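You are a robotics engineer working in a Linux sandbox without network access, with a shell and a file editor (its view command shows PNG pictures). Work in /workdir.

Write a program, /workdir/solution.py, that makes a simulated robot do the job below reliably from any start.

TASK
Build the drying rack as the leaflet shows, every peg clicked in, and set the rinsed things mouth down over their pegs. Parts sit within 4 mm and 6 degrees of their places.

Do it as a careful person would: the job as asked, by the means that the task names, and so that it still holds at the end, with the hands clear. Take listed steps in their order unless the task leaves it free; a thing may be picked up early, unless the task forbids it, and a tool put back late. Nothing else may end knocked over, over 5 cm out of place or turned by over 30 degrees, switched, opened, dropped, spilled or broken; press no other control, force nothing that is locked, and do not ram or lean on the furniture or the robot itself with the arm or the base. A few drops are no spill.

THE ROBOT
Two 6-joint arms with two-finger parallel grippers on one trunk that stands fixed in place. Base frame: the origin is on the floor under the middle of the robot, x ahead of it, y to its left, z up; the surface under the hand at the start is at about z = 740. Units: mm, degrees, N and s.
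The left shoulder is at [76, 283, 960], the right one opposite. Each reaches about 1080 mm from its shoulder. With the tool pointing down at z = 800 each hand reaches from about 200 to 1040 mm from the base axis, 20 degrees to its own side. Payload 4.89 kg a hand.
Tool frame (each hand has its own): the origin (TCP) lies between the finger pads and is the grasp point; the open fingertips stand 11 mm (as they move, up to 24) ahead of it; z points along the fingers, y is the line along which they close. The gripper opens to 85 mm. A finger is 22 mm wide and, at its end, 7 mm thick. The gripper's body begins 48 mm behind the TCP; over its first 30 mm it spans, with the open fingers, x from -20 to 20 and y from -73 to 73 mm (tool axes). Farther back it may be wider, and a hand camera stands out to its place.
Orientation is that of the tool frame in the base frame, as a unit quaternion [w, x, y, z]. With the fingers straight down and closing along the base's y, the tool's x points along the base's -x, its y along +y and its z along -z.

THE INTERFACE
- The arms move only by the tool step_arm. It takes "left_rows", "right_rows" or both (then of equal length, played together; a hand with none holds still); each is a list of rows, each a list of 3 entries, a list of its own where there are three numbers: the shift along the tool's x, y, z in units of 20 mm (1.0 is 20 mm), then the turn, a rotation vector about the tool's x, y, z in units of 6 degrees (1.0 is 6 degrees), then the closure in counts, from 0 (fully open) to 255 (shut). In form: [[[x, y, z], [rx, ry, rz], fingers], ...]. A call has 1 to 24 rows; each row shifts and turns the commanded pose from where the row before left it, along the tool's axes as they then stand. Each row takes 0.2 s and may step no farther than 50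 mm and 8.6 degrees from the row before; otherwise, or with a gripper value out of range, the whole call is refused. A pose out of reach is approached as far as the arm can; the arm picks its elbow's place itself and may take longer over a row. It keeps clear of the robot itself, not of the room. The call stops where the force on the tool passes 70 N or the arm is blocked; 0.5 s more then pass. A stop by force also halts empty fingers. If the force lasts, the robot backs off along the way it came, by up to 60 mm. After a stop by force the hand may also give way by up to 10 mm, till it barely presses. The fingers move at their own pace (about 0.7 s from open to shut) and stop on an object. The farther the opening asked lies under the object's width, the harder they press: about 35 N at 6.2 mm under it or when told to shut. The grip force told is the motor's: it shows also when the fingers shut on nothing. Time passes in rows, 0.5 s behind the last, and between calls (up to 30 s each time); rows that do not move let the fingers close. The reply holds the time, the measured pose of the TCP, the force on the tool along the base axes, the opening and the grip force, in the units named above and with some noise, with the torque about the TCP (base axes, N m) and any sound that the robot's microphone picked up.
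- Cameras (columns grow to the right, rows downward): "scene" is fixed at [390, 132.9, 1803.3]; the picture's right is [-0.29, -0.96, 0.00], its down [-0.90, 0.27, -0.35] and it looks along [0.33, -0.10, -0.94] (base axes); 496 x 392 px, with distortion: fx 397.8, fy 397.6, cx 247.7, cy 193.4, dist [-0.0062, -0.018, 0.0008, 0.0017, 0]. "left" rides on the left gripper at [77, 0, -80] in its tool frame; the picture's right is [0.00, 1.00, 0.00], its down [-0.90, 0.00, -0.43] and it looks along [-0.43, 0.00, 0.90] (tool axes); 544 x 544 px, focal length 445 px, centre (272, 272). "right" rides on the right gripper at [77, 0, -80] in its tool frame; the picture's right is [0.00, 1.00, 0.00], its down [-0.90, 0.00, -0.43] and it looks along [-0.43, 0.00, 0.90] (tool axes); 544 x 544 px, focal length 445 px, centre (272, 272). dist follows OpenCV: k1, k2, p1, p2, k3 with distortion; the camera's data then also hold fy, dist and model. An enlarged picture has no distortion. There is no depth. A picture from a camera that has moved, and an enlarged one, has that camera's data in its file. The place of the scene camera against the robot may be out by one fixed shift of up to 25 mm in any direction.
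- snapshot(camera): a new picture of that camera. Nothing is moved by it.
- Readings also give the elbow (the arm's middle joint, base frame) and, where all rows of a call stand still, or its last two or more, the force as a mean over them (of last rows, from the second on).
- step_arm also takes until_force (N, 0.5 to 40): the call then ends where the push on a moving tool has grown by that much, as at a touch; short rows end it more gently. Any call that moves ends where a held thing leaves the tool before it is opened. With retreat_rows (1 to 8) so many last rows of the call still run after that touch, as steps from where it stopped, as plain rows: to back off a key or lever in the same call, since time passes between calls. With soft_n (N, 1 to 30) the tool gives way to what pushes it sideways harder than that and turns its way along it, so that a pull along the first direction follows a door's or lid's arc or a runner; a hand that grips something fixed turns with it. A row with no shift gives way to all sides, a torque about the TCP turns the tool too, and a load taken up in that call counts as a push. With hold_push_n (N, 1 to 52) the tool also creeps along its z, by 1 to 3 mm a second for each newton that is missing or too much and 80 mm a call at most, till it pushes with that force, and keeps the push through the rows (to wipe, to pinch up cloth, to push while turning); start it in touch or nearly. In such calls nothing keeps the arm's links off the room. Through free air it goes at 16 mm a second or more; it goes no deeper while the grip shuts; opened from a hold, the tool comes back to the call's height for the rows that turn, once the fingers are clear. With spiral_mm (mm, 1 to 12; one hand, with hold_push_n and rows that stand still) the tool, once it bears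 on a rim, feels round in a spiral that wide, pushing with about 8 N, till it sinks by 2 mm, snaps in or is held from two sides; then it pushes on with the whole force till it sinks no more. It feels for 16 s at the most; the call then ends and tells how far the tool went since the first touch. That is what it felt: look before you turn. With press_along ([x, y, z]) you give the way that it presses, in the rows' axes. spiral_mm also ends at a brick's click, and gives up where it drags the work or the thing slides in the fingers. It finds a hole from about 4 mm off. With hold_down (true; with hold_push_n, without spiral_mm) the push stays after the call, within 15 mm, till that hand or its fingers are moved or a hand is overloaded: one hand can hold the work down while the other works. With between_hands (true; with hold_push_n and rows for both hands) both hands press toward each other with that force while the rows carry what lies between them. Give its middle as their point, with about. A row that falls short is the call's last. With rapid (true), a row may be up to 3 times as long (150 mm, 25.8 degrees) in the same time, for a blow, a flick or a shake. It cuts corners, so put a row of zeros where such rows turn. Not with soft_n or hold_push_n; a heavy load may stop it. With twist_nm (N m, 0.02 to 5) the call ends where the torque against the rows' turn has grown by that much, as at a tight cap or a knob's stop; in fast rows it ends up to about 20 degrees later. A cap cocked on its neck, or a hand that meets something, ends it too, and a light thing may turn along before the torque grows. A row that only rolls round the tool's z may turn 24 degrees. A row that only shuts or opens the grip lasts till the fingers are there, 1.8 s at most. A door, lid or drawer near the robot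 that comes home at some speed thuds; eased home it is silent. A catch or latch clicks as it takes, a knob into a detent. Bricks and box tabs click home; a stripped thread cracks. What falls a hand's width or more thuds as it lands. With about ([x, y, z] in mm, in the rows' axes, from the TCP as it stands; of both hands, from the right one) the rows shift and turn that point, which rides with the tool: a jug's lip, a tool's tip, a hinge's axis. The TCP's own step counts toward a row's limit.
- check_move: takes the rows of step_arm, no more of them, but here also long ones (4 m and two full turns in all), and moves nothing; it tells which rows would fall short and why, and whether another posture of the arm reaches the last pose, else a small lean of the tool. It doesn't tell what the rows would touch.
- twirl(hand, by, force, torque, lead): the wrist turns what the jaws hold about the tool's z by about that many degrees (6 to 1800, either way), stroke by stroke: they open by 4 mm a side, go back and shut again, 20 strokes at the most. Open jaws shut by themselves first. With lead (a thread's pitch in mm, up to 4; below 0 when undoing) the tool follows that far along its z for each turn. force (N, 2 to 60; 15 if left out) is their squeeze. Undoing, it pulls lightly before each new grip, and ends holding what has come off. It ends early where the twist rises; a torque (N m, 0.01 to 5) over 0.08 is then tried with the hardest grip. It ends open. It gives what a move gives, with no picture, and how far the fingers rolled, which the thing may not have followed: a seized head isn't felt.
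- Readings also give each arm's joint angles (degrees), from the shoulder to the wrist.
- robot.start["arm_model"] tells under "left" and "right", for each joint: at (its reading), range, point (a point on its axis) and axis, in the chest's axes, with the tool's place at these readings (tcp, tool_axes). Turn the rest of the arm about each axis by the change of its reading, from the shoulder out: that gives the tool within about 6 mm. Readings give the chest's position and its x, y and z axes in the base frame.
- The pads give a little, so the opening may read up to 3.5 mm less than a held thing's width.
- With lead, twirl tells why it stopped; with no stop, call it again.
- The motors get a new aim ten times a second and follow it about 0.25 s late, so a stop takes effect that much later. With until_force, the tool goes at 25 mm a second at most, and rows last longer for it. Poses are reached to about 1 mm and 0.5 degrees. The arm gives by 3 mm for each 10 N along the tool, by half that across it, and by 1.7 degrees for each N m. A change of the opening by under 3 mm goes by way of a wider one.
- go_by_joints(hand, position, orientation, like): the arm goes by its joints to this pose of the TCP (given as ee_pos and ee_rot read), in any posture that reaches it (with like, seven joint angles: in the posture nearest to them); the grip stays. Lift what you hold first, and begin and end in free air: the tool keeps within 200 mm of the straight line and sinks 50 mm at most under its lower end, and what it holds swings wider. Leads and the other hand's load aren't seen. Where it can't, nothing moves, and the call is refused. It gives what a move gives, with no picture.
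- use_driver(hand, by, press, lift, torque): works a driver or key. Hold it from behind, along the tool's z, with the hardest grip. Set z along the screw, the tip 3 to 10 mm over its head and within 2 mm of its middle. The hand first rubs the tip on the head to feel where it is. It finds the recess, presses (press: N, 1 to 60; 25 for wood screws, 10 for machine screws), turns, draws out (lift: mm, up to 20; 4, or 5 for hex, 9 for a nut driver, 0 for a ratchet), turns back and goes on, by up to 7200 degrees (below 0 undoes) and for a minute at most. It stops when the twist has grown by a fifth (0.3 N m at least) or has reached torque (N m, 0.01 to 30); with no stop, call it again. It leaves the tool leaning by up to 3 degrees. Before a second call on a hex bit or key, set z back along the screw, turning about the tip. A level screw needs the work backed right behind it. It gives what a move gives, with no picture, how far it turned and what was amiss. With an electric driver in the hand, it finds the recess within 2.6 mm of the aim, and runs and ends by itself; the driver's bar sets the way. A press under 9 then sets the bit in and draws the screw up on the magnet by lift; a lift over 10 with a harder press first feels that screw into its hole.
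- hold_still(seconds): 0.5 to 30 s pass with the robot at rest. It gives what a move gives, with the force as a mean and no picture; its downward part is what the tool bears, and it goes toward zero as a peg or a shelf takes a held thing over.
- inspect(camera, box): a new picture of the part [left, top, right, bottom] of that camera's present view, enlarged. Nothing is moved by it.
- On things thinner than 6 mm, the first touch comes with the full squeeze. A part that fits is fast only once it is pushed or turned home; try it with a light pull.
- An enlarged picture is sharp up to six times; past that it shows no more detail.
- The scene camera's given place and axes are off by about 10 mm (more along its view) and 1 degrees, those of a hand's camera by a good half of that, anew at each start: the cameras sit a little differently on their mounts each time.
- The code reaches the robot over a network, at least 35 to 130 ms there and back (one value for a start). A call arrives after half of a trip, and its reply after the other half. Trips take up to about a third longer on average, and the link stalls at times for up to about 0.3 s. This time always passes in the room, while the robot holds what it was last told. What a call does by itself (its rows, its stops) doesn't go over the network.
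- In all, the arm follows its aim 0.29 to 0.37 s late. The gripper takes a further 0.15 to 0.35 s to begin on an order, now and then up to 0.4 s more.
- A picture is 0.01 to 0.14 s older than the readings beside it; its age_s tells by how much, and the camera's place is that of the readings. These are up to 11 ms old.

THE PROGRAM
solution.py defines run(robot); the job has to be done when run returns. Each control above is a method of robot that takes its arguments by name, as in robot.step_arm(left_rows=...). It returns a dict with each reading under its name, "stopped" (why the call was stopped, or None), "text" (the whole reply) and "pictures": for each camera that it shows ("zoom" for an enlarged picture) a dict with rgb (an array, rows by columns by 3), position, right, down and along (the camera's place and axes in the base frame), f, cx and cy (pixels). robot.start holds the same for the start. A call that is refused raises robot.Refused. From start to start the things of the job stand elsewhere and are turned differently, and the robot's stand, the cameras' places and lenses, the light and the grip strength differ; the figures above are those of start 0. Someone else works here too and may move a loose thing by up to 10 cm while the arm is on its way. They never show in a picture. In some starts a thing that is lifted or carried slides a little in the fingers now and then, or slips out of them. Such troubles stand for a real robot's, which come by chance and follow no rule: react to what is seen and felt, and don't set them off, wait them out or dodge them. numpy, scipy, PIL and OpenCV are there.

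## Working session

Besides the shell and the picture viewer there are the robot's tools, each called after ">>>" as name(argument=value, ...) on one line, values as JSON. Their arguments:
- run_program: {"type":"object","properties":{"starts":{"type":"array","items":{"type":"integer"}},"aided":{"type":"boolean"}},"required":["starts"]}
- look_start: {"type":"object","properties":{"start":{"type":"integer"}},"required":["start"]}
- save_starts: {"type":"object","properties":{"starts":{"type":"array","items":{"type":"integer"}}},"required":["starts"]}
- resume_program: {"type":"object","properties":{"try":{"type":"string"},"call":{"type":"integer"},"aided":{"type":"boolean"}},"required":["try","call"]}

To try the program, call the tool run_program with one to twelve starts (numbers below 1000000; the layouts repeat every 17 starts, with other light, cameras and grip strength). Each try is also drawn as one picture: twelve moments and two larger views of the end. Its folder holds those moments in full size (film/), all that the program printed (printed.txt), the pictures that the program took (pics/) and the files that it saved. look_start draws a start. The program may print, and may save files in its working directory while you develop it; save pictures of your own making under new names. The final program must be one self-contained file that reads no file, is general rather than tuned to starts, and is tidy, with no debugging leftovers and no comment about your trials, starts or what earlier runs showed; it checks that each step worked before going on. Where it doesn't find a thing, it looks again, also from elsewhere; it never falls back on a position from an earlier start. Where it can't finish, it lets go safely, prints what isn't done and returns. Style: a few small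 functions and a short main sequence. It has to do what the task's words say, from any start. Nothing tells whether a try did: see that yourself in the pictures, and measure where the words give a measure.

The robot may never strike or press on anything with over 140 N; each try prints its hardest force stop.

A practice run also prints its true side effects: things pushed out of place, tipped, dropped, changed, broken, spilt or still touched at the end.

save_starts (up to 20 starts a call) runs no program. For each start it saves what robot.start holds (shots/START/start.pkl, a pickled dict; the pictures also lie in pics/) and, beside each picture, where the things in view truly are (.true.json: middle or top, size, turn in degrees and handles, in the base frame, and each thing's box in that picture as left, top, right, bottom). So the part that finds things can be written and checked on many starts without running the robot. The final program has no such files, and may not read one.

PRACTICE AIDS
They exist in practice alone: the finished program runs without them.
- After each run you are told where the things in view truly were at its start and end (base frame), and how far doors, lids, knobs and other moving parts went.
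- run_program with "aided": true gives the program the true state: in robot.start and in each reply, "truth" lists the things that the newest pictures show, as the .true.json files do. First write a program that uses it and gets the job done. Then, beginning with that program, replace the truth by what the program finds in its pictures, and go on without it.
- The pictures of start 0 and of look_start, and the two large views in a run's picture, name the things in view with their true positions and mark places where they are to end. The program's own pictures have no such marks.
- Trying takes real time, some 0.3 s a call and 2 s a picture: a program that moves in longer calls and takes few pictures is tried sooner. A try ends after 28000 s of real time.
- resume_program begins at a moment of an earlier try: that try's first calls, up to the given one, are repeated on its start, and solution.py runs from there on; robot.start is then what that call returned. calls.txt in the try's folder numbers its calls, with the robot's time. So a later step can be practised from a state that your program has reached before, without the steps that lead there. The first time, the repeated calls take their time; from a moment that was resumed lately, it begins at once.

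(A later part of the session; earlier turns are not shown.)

View /workdir/v/a.png

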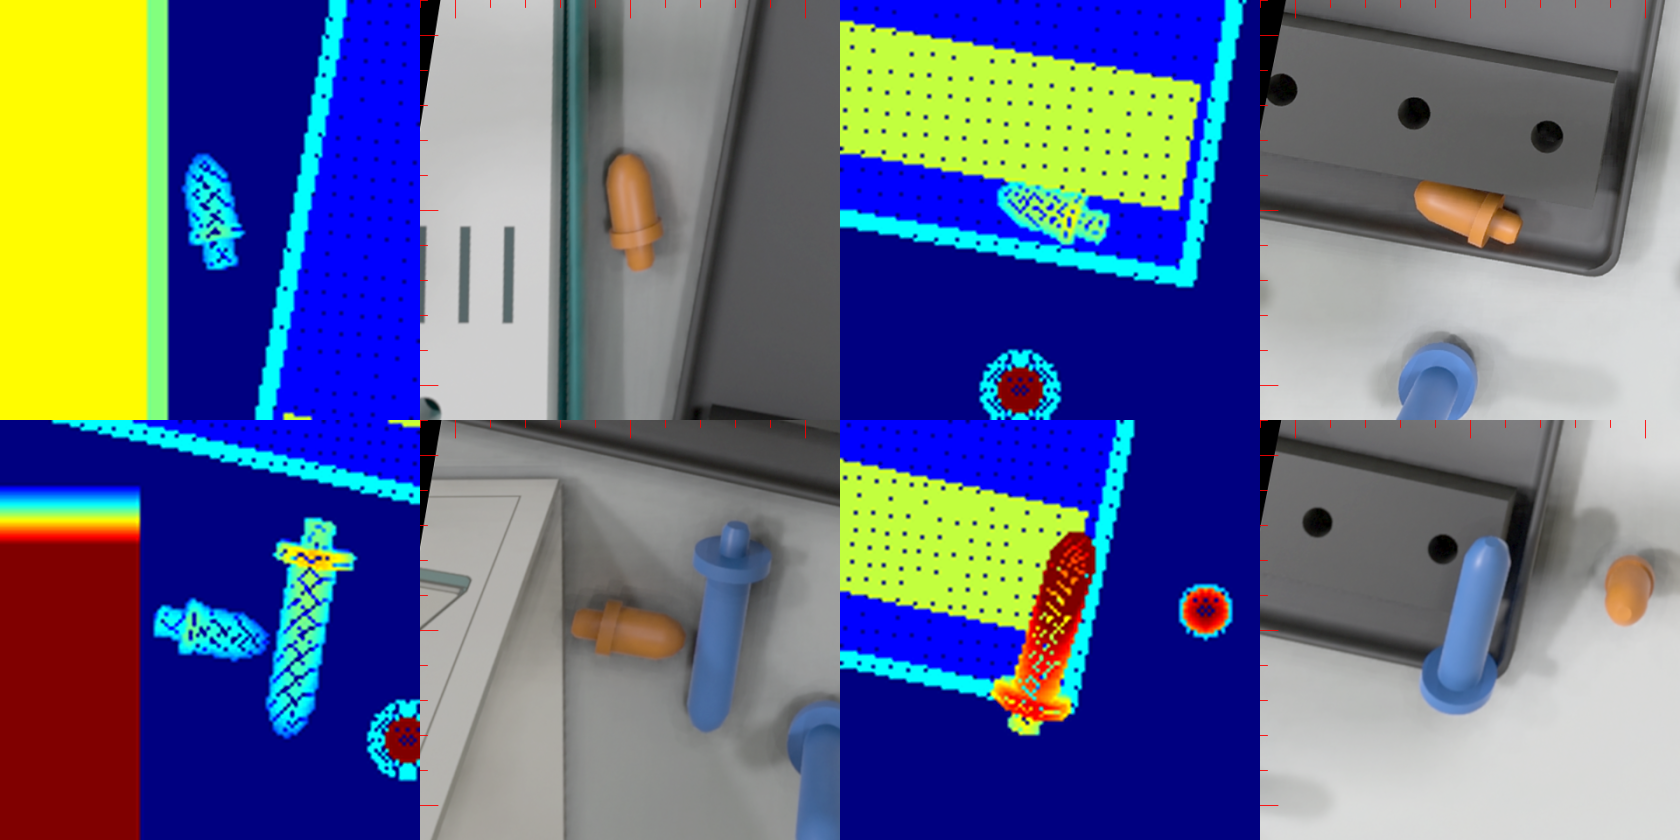

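```bash
cd /workdir && ls && ls dev && wc -l dev/p*.py && cat dev/p1.py
```

```text
dev
pics
runs
shots
solution.py
start0
v
base.py
c1.py
e1.py
e2.py
e20.py
e3.py
e4.py
lens.pkl
meas.py
mont.py
off.py
p1.py
p2.py
p3.py
p4.py
  329 dev/p1.py
  316 dev/p2.py
  231 dev/p3.py
  363 dev/p4.py
 1239 total
"""Build the drying rack and set the rinsed things mouth down over its pegs.

Lengths are in mm and angles in degrees. A pose is a pair (position, rotation matrix) in the base frame.
"""
from contextlib import suppress
from dataclasses import dataclass
from functools import lru_cache
from itertools import combinations, pairwise, product

import cv2
import numpy as np
from scipy.optimize import least_squares
from scipy.spatial.transform import Rotation

X, Y, Z = np.eye(3)
TABLE = 740.0
OPEN = 86.5
DOWN = np.diag([-1.0, 1.0, -1.0])


class Trouble(Exception):
    """A step did not work out."""


# ---------------------------------------------------------------- geometry

def unit(v):
    return v / np.maximum(np.linalg.norm(v, axis=-1, keepdims=True), 1e-9)


def turn(axis, degrees=1.0):
    return Rotation.from_rotvec(np.asarray(axis, float) * degrees, degrees=True).as_matrix()


def angle(a, b):
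    return np.degrees(np.arccos(np.clip(unit(a) @ unit(b), -1, 1)))


def gap_xy(a, b):
    return np.hypot(*(np.asarray(a)[:2] - np.asarray(b)[:2]))


def yaw_of(pose):
    return np.degrees(np.arctan2(pose[1][1, 0], pose[1][0, 0]))


def frame(axis):
    """A rotation whose z is the axis and whose y is level."""
    y = np.cross(Z, axis)
    y = unit(y) if np.linalg.norm(y) > 1e-6 else Y
    return np.column_stack([np.cross(y, axis), y, axis])


def aligned(rotation, axis):
    """The rotation, tipped the shortest way to bring its z onto the axis."""
    return turn(unit(np.cross(rotation[:, 2], axis)), angle(rotation[:, 2], axis)) @ rotation


def place(pose, points):
    return pose[0] + np.asarray(points, float) @ pose[1].T


def chain(a, b):
    return place(a, b[0]), a[1] @ b[1]


def inverse(pose):
    return -pose[0] @ pose[1], pose[1].T


def shifted(pose, by):
    return pose[0] + by, pose[1]


def backed(pose, distance):
    return shifted(pose, -distance * pose[1][:, 2])


def rolled(pose, degrees):
    return pose[0], pose[1] @ turn(Z, degrees)


def nudged(pose, step):
    """The pose after a shift (step[:3]) and a turn (step[3:]) along its own axes."""
    return chain(pose, (step[:3], turn(step[3:])))


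# ---------------------------------------------------------------- arms

UPPER_ARM, FOREARM, WRIST_OFFSET, WRIST_LINK, TOOL_LENGTH = 425, 392, 134, 100, 242
CAMERA = np.array([77, 0, -80.0]), np.column_stack([Y, (-0.903, 0, -0.43), (-0.43, 0, 0.903)])


def counts(gap):
    return int(np.clip((OPEN - gap) / 0.342, 0, 255))


def tip_reach(gap):
    """How far the fingertips stand ahead of the TCP at this opening."""
    return np.interp(gap, [0, 11, 31, 52, 70, 85], [24, 24.3, 23.5, 20.5, 16.3, 11])


class Arm:
    """One arm: its kinematics, its camera's correction and the thing that it holds, in the tool's frame."""

    def __init__(self, robot, name):
        self.robot, self.name, self.side = robot, name, 1 if name == "left" else -1
        self.base = np.add(robot.start["chest position"], robot.start["arm_model"][name]["point"][0])
        self.reply, self.gap, self.held = robot.start, OPEN, None
        self.lens, self.balance = np.zeros(6), np.ones(3, np.float32)

    def read(self, key):
        return np.array(self.reply[f"{self.name}_{key}"], float)

    @property
    def pose(self):
        return self.read("ee_pos"), Rotation.from_quat(np.roll(self.read("ee_rot"), -1)).as_matrix()

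    def bearing(self, point):
        return np.degrees(np.arctan2(point[1] - self.base[1], point[0] - self.base[0]))

    def posture(self, pose):
        """Heading, pitch, swing and roll of the wrist; the room to the nearest joint limit; the places of the wrist's joints."""
        along = pose[1][:, 2]
        v = pose[0] - TOOL_LENGTH * along - self.base
        heading = np.arctan2(v[1], v[0]) + self.side * np.arcsin(min(1, WRIST_OFFSET / np.hypot(v[0], v[1])))
        c, s = np.cos(heading), np.sin(heading)
        ahead, aside = along[0] * c + along[1] * s, along[1] * c - along[0] * s
        pitch = np.arctan2(-ahead, -along[2])
        link = np.array([c * np.cos(pitch), s * np.cos(pitch), -np.sin(pitch)])
        out, up = v[0] * c + v[1] * s - WRIST_LINK * np.cos(pitch), v[2] - WRIST_LINK * link[2]
        span = (out ** 2 + up ** 2 - UPPER_ARM ** 2 - FOREARM ** 2) / (2 * UPPER_ARM * FOREARM)
        elbow = np.arccos(min(max(span, -1), 1))
        shoulder = np.arctan2(out, up) - np.arctan2(FOREARM * np.sin(elbow), UPPER_ARM + FOREARM * np.cos(elbow))
        roll = np.arctan2(-link @ pose[1][:, 1], -link @ pose[1][:, 0])
        wrist = np.degrees([heading, pitch, np.arcsin(min(max(aside, -1), 1)), roll])
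        elbow, bend = np.degrees([elbow, shoulder + elbow - pitch])
        margin = min(elbow - 14, 150 - elbow, bend + 55, 262 - bend, 72 - abs(wrist[2]), 172 - abs(wrist[3]))
        return wrist, margin, self.base + [v, v - WRIST_LINK * link, (out * c, out * s, up)]

    def path(self, waypoints, stride):
        """Poses on straight lines through the waypoints, the wrist's joints turning evenly."""
        poses = []
        for start, end in pairwise(waypoints):
            a, b = self.posture(start)[0], self.posture(end)[0]
            n = int(max(np.linalg.norm(end[0] - start[0]) / stride, np.abs(b - a).sum() / 8.2)) + 1
            poses += [(start[0] + (end[0] - start[0]) * t, orientation(a + (b - a) * t)) for t in np.arange(1, n + 1) / n]
        return poses

    def move(self, *waypoints, stride=45.0, **options):
        """Runs through the waypoints. Returns why the move stopped early, if it did."""
        poses = self.path((self.pose, *waypoints), stride)
        for i in range(0, len(poses), 24):
            steps = [chain(inverse(a), b) for a, b in zip([poses[i - 1] if i else self.pose] + poses[i:], poses[i:i + 24])]
            rows = [[(shift / 20).tolist(), (Rotation.from_matrix(rotation).as_rotvec(degrees=True) / 6).tolist(), counts(self.gap)]
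                    for shift, rotation in steps]
            if stopped := self.step(rows, **options):
                return stopped
        return None

    def step(self, rows, **options):
        self.reply = self.robot.step_arm(**{f"{self.name}_rows": rows}, **options)
        return self.reply["stopped"] or ("out of reach" if "out of reach" in self.reply["text"] else None)

    def go(self, *waypoints, **options):
        """A move that has to get to its end."""
        if stopped := self.move(*waypoints, **options):
            raise Trouble(stopped)

    def creep(self, pose, points=(24 * Z,), within=0.5, **options):
        """Closes in on a pose by short moves, till these points of the tool are in place or the move is stopped."""
        for _ in range(4 + int(np.linalg.norm(pose[0] - self.pose[0]) / 9)):
            way = pose[0] - self.pose[0]
            if np.linalg.norm(place(pose, points) - place(self.pose, points), axis=1).max() < within:
                break
            if stopped := self.move((self.pose[0] + unit(way) * min(9, np.linalg.norm(way)), pose[1]), **options):
                return stopped
        return None

    def stay(self, rows=1, **options):
        return self.step([[[0, 0, 0], [0, 0, 0], counts(self.gap)]] * rows, **options)

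    def fingers(self, gap):
        """Sets the opening and returns the one reached."""
        self.gap = gap
        self.stay()
        return float(self.read("finger_gap"))

    def look(self, at=None, radius=None):
        """A picture of the hand's camera: the whole view, or enlarged round a point."""
        if at is None:
            return View(self.robot.snapshot(camera=self.name)["pictures"][self.name], self)
        x, y, depth = place(inverse(nudged(chain(self.pose, CAMERA), self.lens)), at)
        half = int(np.clip(445 * radius / depth, 46, 272))
        u, v = np.clip(272 + 445 * np.array([x, y]) / depth, half, 544 - half).astype(int).tolist()
        return View(self.robot.inspect(camera=self.name, box=[u - half, v - half, u + half, v + half])["pictures"]["zoom"], self)

    def viewpoint(self, target, distance, yaw=0, lean=0, swing=0, across=0, down=0):
        """The tool pose from which the camera sees the target, or a point beside it, in the middle of its view."""
        rotation = orientation([self.bearing(target) + self.side * yaw, lean, self.side * swing, 0])
        return target - rotation @ place(CAMERA, (-self.side * across, -down, distance)), rotation


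def orientation(wrist):
    heading, pitch, swing, roll = wrist
    return Rotation.from_euler("ZYX", [heading, pitch, swing], degrees=True).as_matrix() @ turn(Z, roll) @ DOWN


# ---------------------------------------------------------------- pictures

class View:
    """A picture of a hand's camera, with the camera's place as corrected."""

    def __init__(self, picture, arm):
        self.rgb = cv2.GaussianBlur(picture["rgb"].astype(np.float32), (0, 0), 0.6) * arm.balance
        self.gray = self.rgb.mean(axis=2) + 1
        self.f, self.centre = picture["f"], np.array([picture["cx"], picture["cy"]]) - 0.5
        axes = np.column_stack([picture["right"], picture["down"], picture["along"]])
        self.stated = np.array(picture["position"], float), Rotation.from_matrix(axes).as_matrix()
        self.pose = nudged(self.stated, arm.lens)

    def pixels(self, points, pose=None):
        position, axes = pose or self.pose
        local = (points - position) @ axes
        return self.centre + self.f * local[..., :2] / np.maximum(local[..., 2:], 1)

    def shows(self, points):
        pixels = self.pixels(points)
        return np.all((pixels > 2) & (pixels < np.array(self.gray.shape[::-1]) - 3), axis=-1)

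    def rays(self, pixels):
        flat = (np.asarray(pixels, float) - self.centre) / self.f
        return unit(np.concatenate([flat, np.ones_like(flat[..., :1])], axis=-1) @ self.pose[1].T)

    def on_level(self, pixels, z):
        rays = self.rays(pixels)
        return self.pose[0] + rays * (z - self.pose[0][2]) / np.minimum(rays[..., 2:], -1e-3)

    def scale(self, point):
        """Pixels for one mm at this point."""
        return self.f / max((point - self.pose[0]) @ self.pose[1][:, 2], 1)


def blobs(mask, least=6):
    """The pixel coordinates of each connected patch."""
    count, labels, stats, _ = cv2.connectedComponentsWithStats(mask.astype(np.uint8))
    for i in range(1, count):
        left, top, width, height, area = stats[i]
        if area >= least:
            yield np.argwhere(labels[top:top + height, left:left + width] == i)[:, ::-1] + [left, top]


# ---------------------------------------------------------------- the deck

DECK_TOP = TABLE + 20
SLOTS = np.array([(side * (40 + 12 * i), 7, 0) for side in (-1, 1) for i in range(7)], float)
HOLES = np.array([(-90, 44, 0), (-30, 44, 0), (30, 44, 0), (90, 44, 0), (-80, -40, 0), (0, -40, 0), (80, -40, 0)], float)
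FIN = np.array([0, 7, 22.0])


def deck_marks(view, z):
    """The pixels of the middles of dark slots and of round holes in a pale surface at this height."""
    size = int(14 * view.f / (view.pose[0][2] - z)) | 1
    paper = cv2.morphologyEx(view.gray, cv2.MORPH_CLOSE, np.ones((size, size), np.uint8))
    ink = 1 - view.gray / paper
    slots, holes = [], []
    for pixels in blobs((ink > 0.3) & (paper > 70)):
        if pixels.min() < 2 or np.any(pixels.max(axis=0) > np.array(ink.shape[::-1]) - 3):
            continue
        points = view.on_level(pixels, z)
        narrow, long = np.sqrt(12 * np.abs(np.linalg.eigvalsh(np.cov(points[:, :2].T))))
        middle = view.pixels(np.average(points, axis=0, weights=ink[pixels[:, 1], pixels[:, 0]]))
        if 22.5 < long < 30 and 1.5 < narrow < 5.5:
            slots.append(middle)
        elif 4 < narrow and long < 10:
            holes.append(middle)
    return np.reshape(slots, (-1, 2)), np.reshape(holes, (-1, 2))


def distances(a, b):
    return np.linalg.norm(a[:, None] - b[None], axis=2)


def spot_deck(view, z=DECK_TOP):
    """The rough pose of the deck from its slots and holes in one picture, or None."""
    marks = deck_marks(view, z)
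    best, pose = 0, None
    if len(marks[0]) < 6 or len(marks[1]) < 2:
        return None
    for level in z + np.arange(-12, 13, 4):
        slots, holes = (view.on_level(pixels, level) for pixels in marks)
        for i, j in np.argwhere(abs(distances(slots, slots) - 48) < 1.5):
            rotation = turn(Z, np.degrees(np.arctan2(*(slots[j] - slots[i])[1::-1])))
            for slot in SLOTS:
                guess = slots[i] - rotation @ slot, rotation
                slot_hits = np.clip(1.1 - distances(place(guess, SLOTS), slots).min(axis=1) / 5, 0, 1).sum()
                hole_hits = np.clip(1.5 - distances(place(guess, HOLES), holes).min(axis=1) / 6, 0, 1).sum()
                if slot_hits > 5 and hole_hits > 1.5 and slot_hits + hole_hits > best:
                    best, pose = slot_hits + hole_hits, guess
    return pose


def match_slots(view, deck):
    """The slots that show near where this deck pose has them: their deck coordinates and pixels."""
    pixels = deck_marks(view, deck[0][2])[0]
    apart = distances(view.on_level(pixels, deck[0][2]), place(deck, SLOTS))
    near = apart.min(axis=1) < 4
    return SLOTS[apart.argmin(axis=1)[near]], pixels[near]


def calibrate(arm, views):
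    """Corrects the place and the colours of the arm's camera from several pictures of the deck. Returns the deck's pose."""
    seen = [(view, deck) for view in views if (deck := spot_deck(view))]
    if len(seen) < 4:
        raise Trouble("the deck shows in too few pictures")
    matches = [(view, *match_slots(view, deck)) for view, deck in seen]

    def misses(x):
        deck = nudged(seen[0][1], x[6:])
        parts = [(view.pixels(place(deck, slots), nudged(view.stated, x[:6])) - pixels).ravel() for view, slots, pixels in matches]
        return np.concatenate(parts + [x[:3] / 100, x[3:6] / 10, x[9:10]])

    fit = least_squares(misses, least_squares(misses, np.zeros(12)).x, loss="cauchy", f_scale=0.5)
    if np.median(abs(fit.fun)) > 0.6:
        raise Trouble("the pictures of the deck disagree")
    beside = [(view, view.pixels(place(deck, SLOTS - 25 * Y)).clip(0, 543).astype(int)) for view, deck in seen]
    white = np.median([view.rgb[v, u] / view.gray[v, u] for view, pixels in beside for u, v in pixels], axis=0)
    arm.lens, arm.balance = fit.x[:6], arm.balance / white * white.mean()
    return nudged(seen[0][1], fit.x[6:])
```

```bash
cd /workdir && cat dev/p2.py
```

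```text
# ---------------------------------------------------------------- shapes and how they are fitted to pictures

RANDOM = np.random.default_rng(0)
DOUBT = 0.15


def circle(centre, radius, step=3.0):
    """Points on a level circle, each with the piece of the line that it stands for."""
    n = max(6, int(2 * np.pi * radius / step))
    out = np.array([[np.cos(a), np.sin(a), 0] for a in np.arange(n) * 2 * np.pi / n])
    return np.hstack([centre + radius * out, np.cross(Z, out) * 2 * np.pi * radius / n])


def stroke(a, b, step):
    """The same for a straight line."""
    a, b = np.array(a, float), np.array(b, float)
    n = max(1, round(np.linalg.norm(b - a) / step))
    return np.array([[*(a + (b - a) * (i + 0.5) / n), *((b - a) / n)] for i in range(n)])


def rectangle(centre, half_x, half_y, step=8.0):
    corners = np.add(centre, [(-half_x, -half_y, 0), (half_x, -half_y, 0), (half_x, half_y, 0), (-half_x, half_y, 0)])
    return np.vstack([stroke(a, b, step) for a, b in zip(corners, np.roll(corners, 1, axis=0))])


def grid(low, high, step):
    return np.mgrid[low[0]:high[0] + 0.01:step, low[1]:high[1] + 0.01:step].reshape(2, -1).T


def slab(centre, half_x, half_y):
    return np.pad(grid((-half_x, -half_y), (half_x, half_y), 1.0), ((0, 0), (0, 1))) + centre


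def tray_skin(half_x, half_y, rim):
    points = slab(4 * Z, half_x, half_y)
    points[(abs(points[:, 0]) > half_x - 4.5) | (abs(points[:, 1]) > half_y - 4.5), 2] = rim
    return points


class Shape:
    """A fixture: the edges that show in a picture, and points on its upper side."""

    colour = None

    def __init__(self, edges, skin):
        self.edges, self.skin = np.pad(np.vstack(edges), ((0, 0), (0, 1))).T.astype(np.float32), np.vstack(skin)

    def outline(self, eyes):
        """The edges as seen from each of these places, and the turn that brings them into the shape's own axes."""
        return self.edges[None], np.eye(3)


class Kind:
    """A round thing. Its profile of (height, radius) runs from the foot, the end that goes down onto the deck.

    Its own z runs from its middle to its head. rests are the tilts at which it stays put, the likeliest first, and leans
    those at which it may be propped up. plain is its usual score in a close picture, colour its hue and least saturation
    (None for glass), and rings are further lines round it.
    """

    def __init__(self, name, profile, rests, plain, colour=None, leans=(), rings=()):
        self.name, self.rests, self.tilts, self.plain, self.colour = name, rests, rests + leans, plain, colour
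        self.length = profile[-1][0]
        self.profile = np.array(profile) - [self.length / 2, 0]
        self.rings = np.vstack([circle((s - self.length / 2) * Z, r, 2.5) for s, r in [*profile, *rings]])
        line = np.vstack([stroke(a, b, 1.2)[:, :2] for a, b in pairwise([self.profile[0] * [1, 0], *self.profile, self.profile[-1] * [1, 0]])])
        self.skin = np.vstack([circle(s * Z, r, 1.2)[:, :3] for s, r in line])
        looks = [self.seen_from(turn(Y, tilt) @ Z * 280) for tilt in range(0, 181, 2)]
        most = max(map(len, looks))
        self.looks = np.float32([np.pad(look, ((0, most - len(look)), (0, 0))).T for look in looks])

    def radius(self, heights):
        return np.interp(heights, *self.profile.T, left=-1, right=-1)

    def blocks(self, points, sight, reach):
        """Whether the lines of sight through these points meet the thing within this range."""
        x, y, z = (points + sight * np.arange(*reach, 0.7)[:, None, None]).T
        return np.any(np.hypot(x, y) < self.radius(z) - 0.2, axis=1)

    def seen_from(self, eye):
        """The edges that show from this place in the xz plane, each with its side against the background, if any."""
        s, r, rise, flare = np.vstack([stroke(a, b, 2.5) for a, b in pairwise(self.profile) if b[0] > a[0]]).T
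        c = (r + flare / rise * (eye[2] - s)) / max(eye[0], 1e-3)
        n = np.sqrt(np.clip(1 - c * c, 0, 1))
        sides = np.column_stack([r * c, r * n, s, flare * c, flare * n, rise])[n > 0]
        edges = np.vstack([self.rings, sides, sides * [1, -1, 1, 1, -1, 1]])
        if self.colour:
            edges = edges[~self.blocks(edges[:, :3], unit(eye - edges[:, :3]), (0.7, 70))]
        points, sight = edges[:, :3], unit(eye - edges[:, :3])
        across = np.cross(sight, edges[:, 3:])
        left, right = (self.blocks(points + side * unit(across), sight, (-70, 70)) for side in (0.9, -0.9))
        overlap = np.exp(-(distances(sight, sight) * 280 / 1.5) ** 2) * (unit(across) @ unit(across).T) ** 2
        steps = edges[:, 3:] / np.maximum(1, overlap @ np.linalg.norm(across, axis=1) / 2.7)[:, None]
        return np.column_stack([points, steps, 1.0 * left - right])

    def outline(self, eyes):
        tilts = np.degrees(np.arccos(unit(eyes)[:, 2]))
        return self.looks[np.rint(tilts / 2).astype(int)], turn(np.degrees(np.arctan2(eyes[:, 1:2], eyes[:, :1])) * Z)

    def depth(self, axis):
        """How far it reaches below its middle."""
        return np.max(self.profile @ [-axis[2], np.hypot(axis[0], axis[1])])


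TALL_PEG = Kind("tall peg", [(0, 4), (8, 4), (8, 11), (12, 11), (12, 6.3), (54, 6.3), (59, 4.3), (62, 1.5)],
                (0, 95), 110, (220, 0.5), leans=(35, 66))
SHORT_PEG = Kind("short peg", [(0, 4), (8, 4), (8, 7.5), (11, 7.5), (11, 6.3), (24, 6.3), (29, 4.3), (32, 1.5)],
                 (0, 95), 48, (24, 0.55), leans=(35, 66))
FUNNEL = Kind("funnel", [(0, 25.5), (4, 25.5), (34, 6), (56, 5)], (0, 110), 160, (47, 0.55))
POT = Kind("pot", [(0, 16), (36, 16)], (180, 0, 90), 120, (344, 0.24), rings=[(0, 14)])
CUP = Kind("cup", [(0, 20.5), (42, 16)], (180, 0, 96), 125, rings=[(40.5, 15.3)])
BOTTLE = Kind("bottle", [(0, 9), (13.5, 9), (15, 10.5), (25.5, 17), (79.5, 17)], (180, 0, 90), 175,
              rings=[(0, 7.3), (40.5, 17), (52.5, 17)])


SLOPE = np.array([0, 0.5, 0.866])
LEAFLET = Shape([stroke((x, 0, 3), (x, 0, 3) + 280 * SLOPE, 20) for x in (-210, -201, -101, 0, 101, 201, 210)]
                + [stroke((-210, 0, 3) + up * SLOPE, (210, 0, 3) + up * SLOPE, 20) for up in (0, 7, 140)],
                [(x, y, min(4 + 1.732 * y, 265)) for x, y in grid((-210, 0), (210, 195), 1.0)])
DECK = Shape([rectangle(0 * Z, 123, 73)] + [rectangle(slot, 1.5, 13, 4) for slot in SLOTS],
             [slab(0 * Z, 123, 73), slab(FIN, 22, 4), slab(-4 * Z, 129, 79)])
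PLAIN_TRAY = Shape([rectangle(11 * Z, 114, 129, 16)], [tray_skin(114, 129, 12)])
BAR_TRAY = Shape([rectangle(11 * Z, 139, 129, 16), rectangle((0, 90, 18), 131, 18, 16)],
                 [tray_skin(139, 129, 12), slab((0, 90, 18), 131, 18)])


def stain(view, colour):
    """How much each pixel has of this colour, from 0 to 1."""
    hue, saturation, value = cv2.split(cv2.cvtColor(view.rgb, cv2.COLOR_RGB2HSV))
    off = abs((hue - colour[0] + 180) % 360 - 180)
    return np.clip((14 - off) / 4, 0, 1) * np.clip(saturation / colour[1] * 1.6 - 0.6, 0, 1) * np.clip(value / 12 - 1, 0, 1)


@lru_cache(maxsize=160)
def edge_field(view, colour, shrink):
    """For each pixel, the strength and doubled direction of the edge near it, then the slope of the colour's patch."""
    if shrink > 1:
        return cv2.GaussianBlur(edge_field(view, colour, shrink // 2), (0, 0), 1.7)[::2, ::2] * 1.75
    if colour:
        patch = cv2.GaussianBlur(stain(view, colour), (0, 0), 1)
        edges = edge_field(view, None, 1) * cv2.dilate(patch, np.ones((5, 5)))[..., None]
        return np.dstack([edges * 0.5, *(2 * slope for slope in np.gradient(patch))])
    gx, gy = (cv2.Scharr(np.sqrt(view.rgb + 8), -1, *order, scale=1 / 32) for order in ((1, 0), (0, 1)))
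    energy = (gx * gx + gy * gy).sum(axis=2)
    field = np.dstack([(gy * gy - gx * gx).sum(axis=2), -2 * (gx * gy).sum(axis=2)])
    nearby = cv2.dilate(energy, np.ones((5, 5))) + 5 * np.median(energy) + 1e-4
    return cv2.GaussianBlur(field / nearby[..., None], (0, 0), 1) * 1.6


def explained(shape, view, positions, rotations, blur):
    """For each of many poses, the length of the shape's outline that lies on edges in the picture, less some of the rest."""
    outline, spin = shape.outline(np.einsum("ni,nij->nj", view.pose[0] - positions, rotations))
    axes = np.float32(view.pose[1].T @ rotations @ spin)
    x, y, depth = (axes @ outline[:, :3] + np.float32((positions - view.pose[0]) @ view.pose[1])[..., None]).transpose(1, 0, 2)
    dx, dy, dz = (axes @ outline[:, 3:6]).transpose(1, 0, 2)
    x, y = x / np.maximum(depth, 1), y / np.maximum(depth, 1)
    dx, dy = dx - x * dz, dy - y * dz
    shrink = 2 ** round(np.log2(np.clip(blur * view.scale(positions.mean(axis=0)), 1, 32)))
    f, cx, cy = np.float32([view.f, *view.centre]) / shrink
    found = cv2.remap(edge_field(view, shape.colour, shrink), x * f + cx, y * f + cy, cv2.INTER_LINEAR)
    length = np.sqrt(dx * dx + dy * dy) + 1e-6
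    score = (found[..., 0] * (dx * dx - dy * dy) + found[..., 1] * 2 * dx * dy) / length - DOUBT * length
    if shape.colour:
        score += outline[:, 6] * (found[..., 3] * dy - found[..., 2] * dx)
    return score.sum(axis=1)


def refine(shape, views, pose, spread, blurs=(1.8, 0.9, 0.45, 0.25)):
    """Searches round a pose, by steps of about this spread along and about its own axes, for the best fit."""
    mean, scatter = np.zeros(6), np.eye(6)
    for blur in np.repeat(blurs, 8):
        trials = mean + RANDOM.standard_normal((200, 6)) @ scatter
        steps = trials * spread
        positions, rotations = place(pose, steps[:, :3]), pose[1] @ turn(steps[:, 3:])
        scores = sum(explained(shape, view, positions, rotations, blur) for view in views)
        best = trials[np.argsort(scores)[-40:]] - mean
        mean, scatter = mean + best.mean(axis=0), np.linalg.cholesky(0.6 * best.T @ best / 40 + 0.4 * scatter.T @ scatter).T
    return nudged(pose, mean * spread)


def support(shape, views, positions, rotation, blur):
    """The length of outline found for each of these places, in the two pictures that show the most of it."""
    scores = np.zeros((len(views) + 2, len(positions)))
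    for view, row in zip(views, scores):
        shown = np.flatnonzero(view.shows(positions))
        for part in np.array_split(shown, len(shown) // 500 + 1) if len(shown) else ():
            row[part] = explained(shape, view, positions[part], np.tile(rotation, (len(part), 1, 1)), blur)
    second, first = np.sort(scores, axis=0)[-2:]
    return 0.3 * first + 0.7 * second


@dataclass(eq=False)
class Thing:
    kind: Kind
    pose: tuple

    @property
    def axis(self):
        return self.pose[1][:, 2]

    @property
    def skin(self):
        return place(self.pose, self.kind.skin)

    @property
    def bottom(self):
        return self.pose[0][2] - self.kind.depth(self.axis)

    def covers(self, point, view):
        """Whether the point lies behind, in or before the thing in this picture."""
        eye, point = place(inverse(self.pose), [view.pose[0], point])
        return self.kind.blocks(point, unit(eye - point), (-120, 120))[0]

    def rated(self, views):
        """How well the pictures bear the thing out; about 1 for close ones."""
        return support(self.kind, views, self.pose[0][None], self.pose[1], 0.5)[0] / self.kind.plain


def measure(kind, views, pose):
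    """Fits a thing that is near this pose. An upright one is taken to stand plumb unless it clearly leans."""
    views = [view for view in views if view.shows(pose[0])]
    thing = Thing(kind, refine(kind, views, pose, np.array([2, 2, 2, 7, 7, 0])) if views else pose)
    if views and abs(thing.axis[2]) > 0.96:
        guess = thing.pose[0], aligned(pose[1], Z * np.sign(thing.axis[2]))
        plumb = Thing(kind, refine(kind, views, guess, np.array([1, 1, 1, 0, 0, 0]), (0.45, 0.25)))
        return plumb if 1.08 * plumb.rated(views) > thing.rated(views) else thing
    return thing


def likely_spots(kind, views, spots):
    """Those of the spots where two pictures show the thing's colour or, for glass, any edges."""
    votes = np.zeros(len(spots))
    for view in views:
        shown = np.flatnonzero(view.shows(spots))
        u, v = view.pixels(spots[shown]).astype(int).T
        votes[shown] += signs(view, kind.colour)[v, u]
    return spots[votes >= 2]


@lru_cache(maxsize=20)
def signs(view, colour):
    if colour:
        return stain(view, colour) > 0.5
    return cv2.GaussianBlur(np.linalg.norm(edge_field(view, None, 1), axis=2), (0, 0), view.f / 40) > 0.11


def find(kind, views, area, count, tilts, step):
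    """The best matches for a kind of thing, resting at one of these tilts at one of the spots (x, y) of an area."""
    guesses = []
    for tilt, floor in product(tilts, (2, 11, 19)):
        height = TABLE + floor + kind.depth(turn(Y, tilt) @ Z)
        spots = likely_spots(kind, views, np.column_stack([area, np.full(len(area), height)]))
        for heading in range(0, 360, 20) if tilt % 180 else [0]:
            rotation = frame(turn(Z, heading) @ turn(Y, tilt) @ Z)
            scores = support(kind, views, spots, rotation, step / 2)
            guesses += [(scores[i], spots[i], rotation) for i in np.argsort(-scores)[:60]]
    chosen = []
    for _, spot, rotation in sorted(guesses, key=lambda guess: -guess[0]):
        near = [other for other in chosen if gap_xy(spot, other[0]) < kind.length / 3]
        if len(near) < 3 and len(chosen) < 3 * count + 3 and all(angle(rotation[:, 2], other[1][:, 2]) > 50 for other in near):
            chosen.append((spot, rotation))
    things = [measure(kind, views, pose) for pose in chosen]
    return sorted((thing for thing in things if -5 < thing.bottom - TABLE < 28), key=lambda thing: -thing.rated(views))


def inventory(views, area, wanted, known):
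    """The loose things in the pictures: of each kind at most as many as wanted, and none that a known thing explains."""
    found = []
    for kind, count in wanted.items():
        for tilts in [kind.tilts] if kind.colour else [kind.tilts[:1], kind.tilts[1:]]:
            missing = count - sum(thing.kind is kind for thing in found)
            for thing in find(kind, views, area, count + len(known) // 3, tilts, 4) if missing else ():
                clear = [view for view in views if not any(other.covers(thing.pose[0], view) for other in known + found)]
                if missing and thing.rated(clear) > 0.25:
                    found.append(thing)
                    missing -= 1
    return found


def locate(shape, views, area, headings, z=TABLE):
    """The pose of a fixture that stands level in this area."""
    spots, guesses = np.column_stack([area, np.full(len(area), z)]), []
    if not len(area):
        raise Trouble("a tray does not show")
    for rotation in turn(Z, np.array(headings)[:, None]):
        scores = np.zeros(len(spots))
        for view in views:
            near = np.flatnonzero(np.linalg.norm(spots - view.on_level(view.centre, TABLE), axis=1) < 330)
            if len(near):
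                scores[near] += explained(shape, view, spots[near], np.tile(rotation, (len(near), 1, 1)), 6).clip(0)
        guesses.append((scores.max(), spots[scores.argmax()], rotation))
    fits = [refine(shape, views, guess[1:], np.array([4, 4, 0, 0, 0, 2]), (4, 2, 0.5))
            for guess in sorted(guesses, key=lambda guess: -guess[0])[:4]]
    return max(fits, key=lambda fit: sum(explained(shape, view, fit[0][None], fit[1][None], 1)[0].clip(0) for view in views))


def dark_spots(views, area):
    """The spots of the area where most pictures show something dark on the table."""
    spots, votes = np.column_stack([area, np.full(len(area), TABLE)]), np.zeros(len(area))
    for view in views:
        shown = np.flatnonzero(view.shows(spots))
        u, v = view.pixels(spots[shown]).astype(int).T
        votes[shown] += np.sign(0.55 * np.percentile(view.gray, 90) - cv2.blur(view.gray, (91, 91))[v, u])
    return area[votes > 0]


def spot_drip_tray(view):
    """The pose of the largest teal patch, and whether it has the drip tray's size. None if there is no large one."""
    teal = cv2.morphologyEx(np.uint8(stain(view, (180, 0.25)) > 0.5), cv2.MORPH_OPEN, np.ones((7, 7)))
    pixels = max(blobs(teal, 6000), key=len, default=None)
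    if pixels is None:
        return None
    middle, size, degrees = cv2.minAreaRect(np.float32(view.on_level(pixels, TABLE + 15)[:, :2]))
    return (np.array([*middle, TABLE]), turn(Z, degrees + 90 * (size[0] < size[1]))), np.allclose(sorted(size), (156, 256), atol=4)
```

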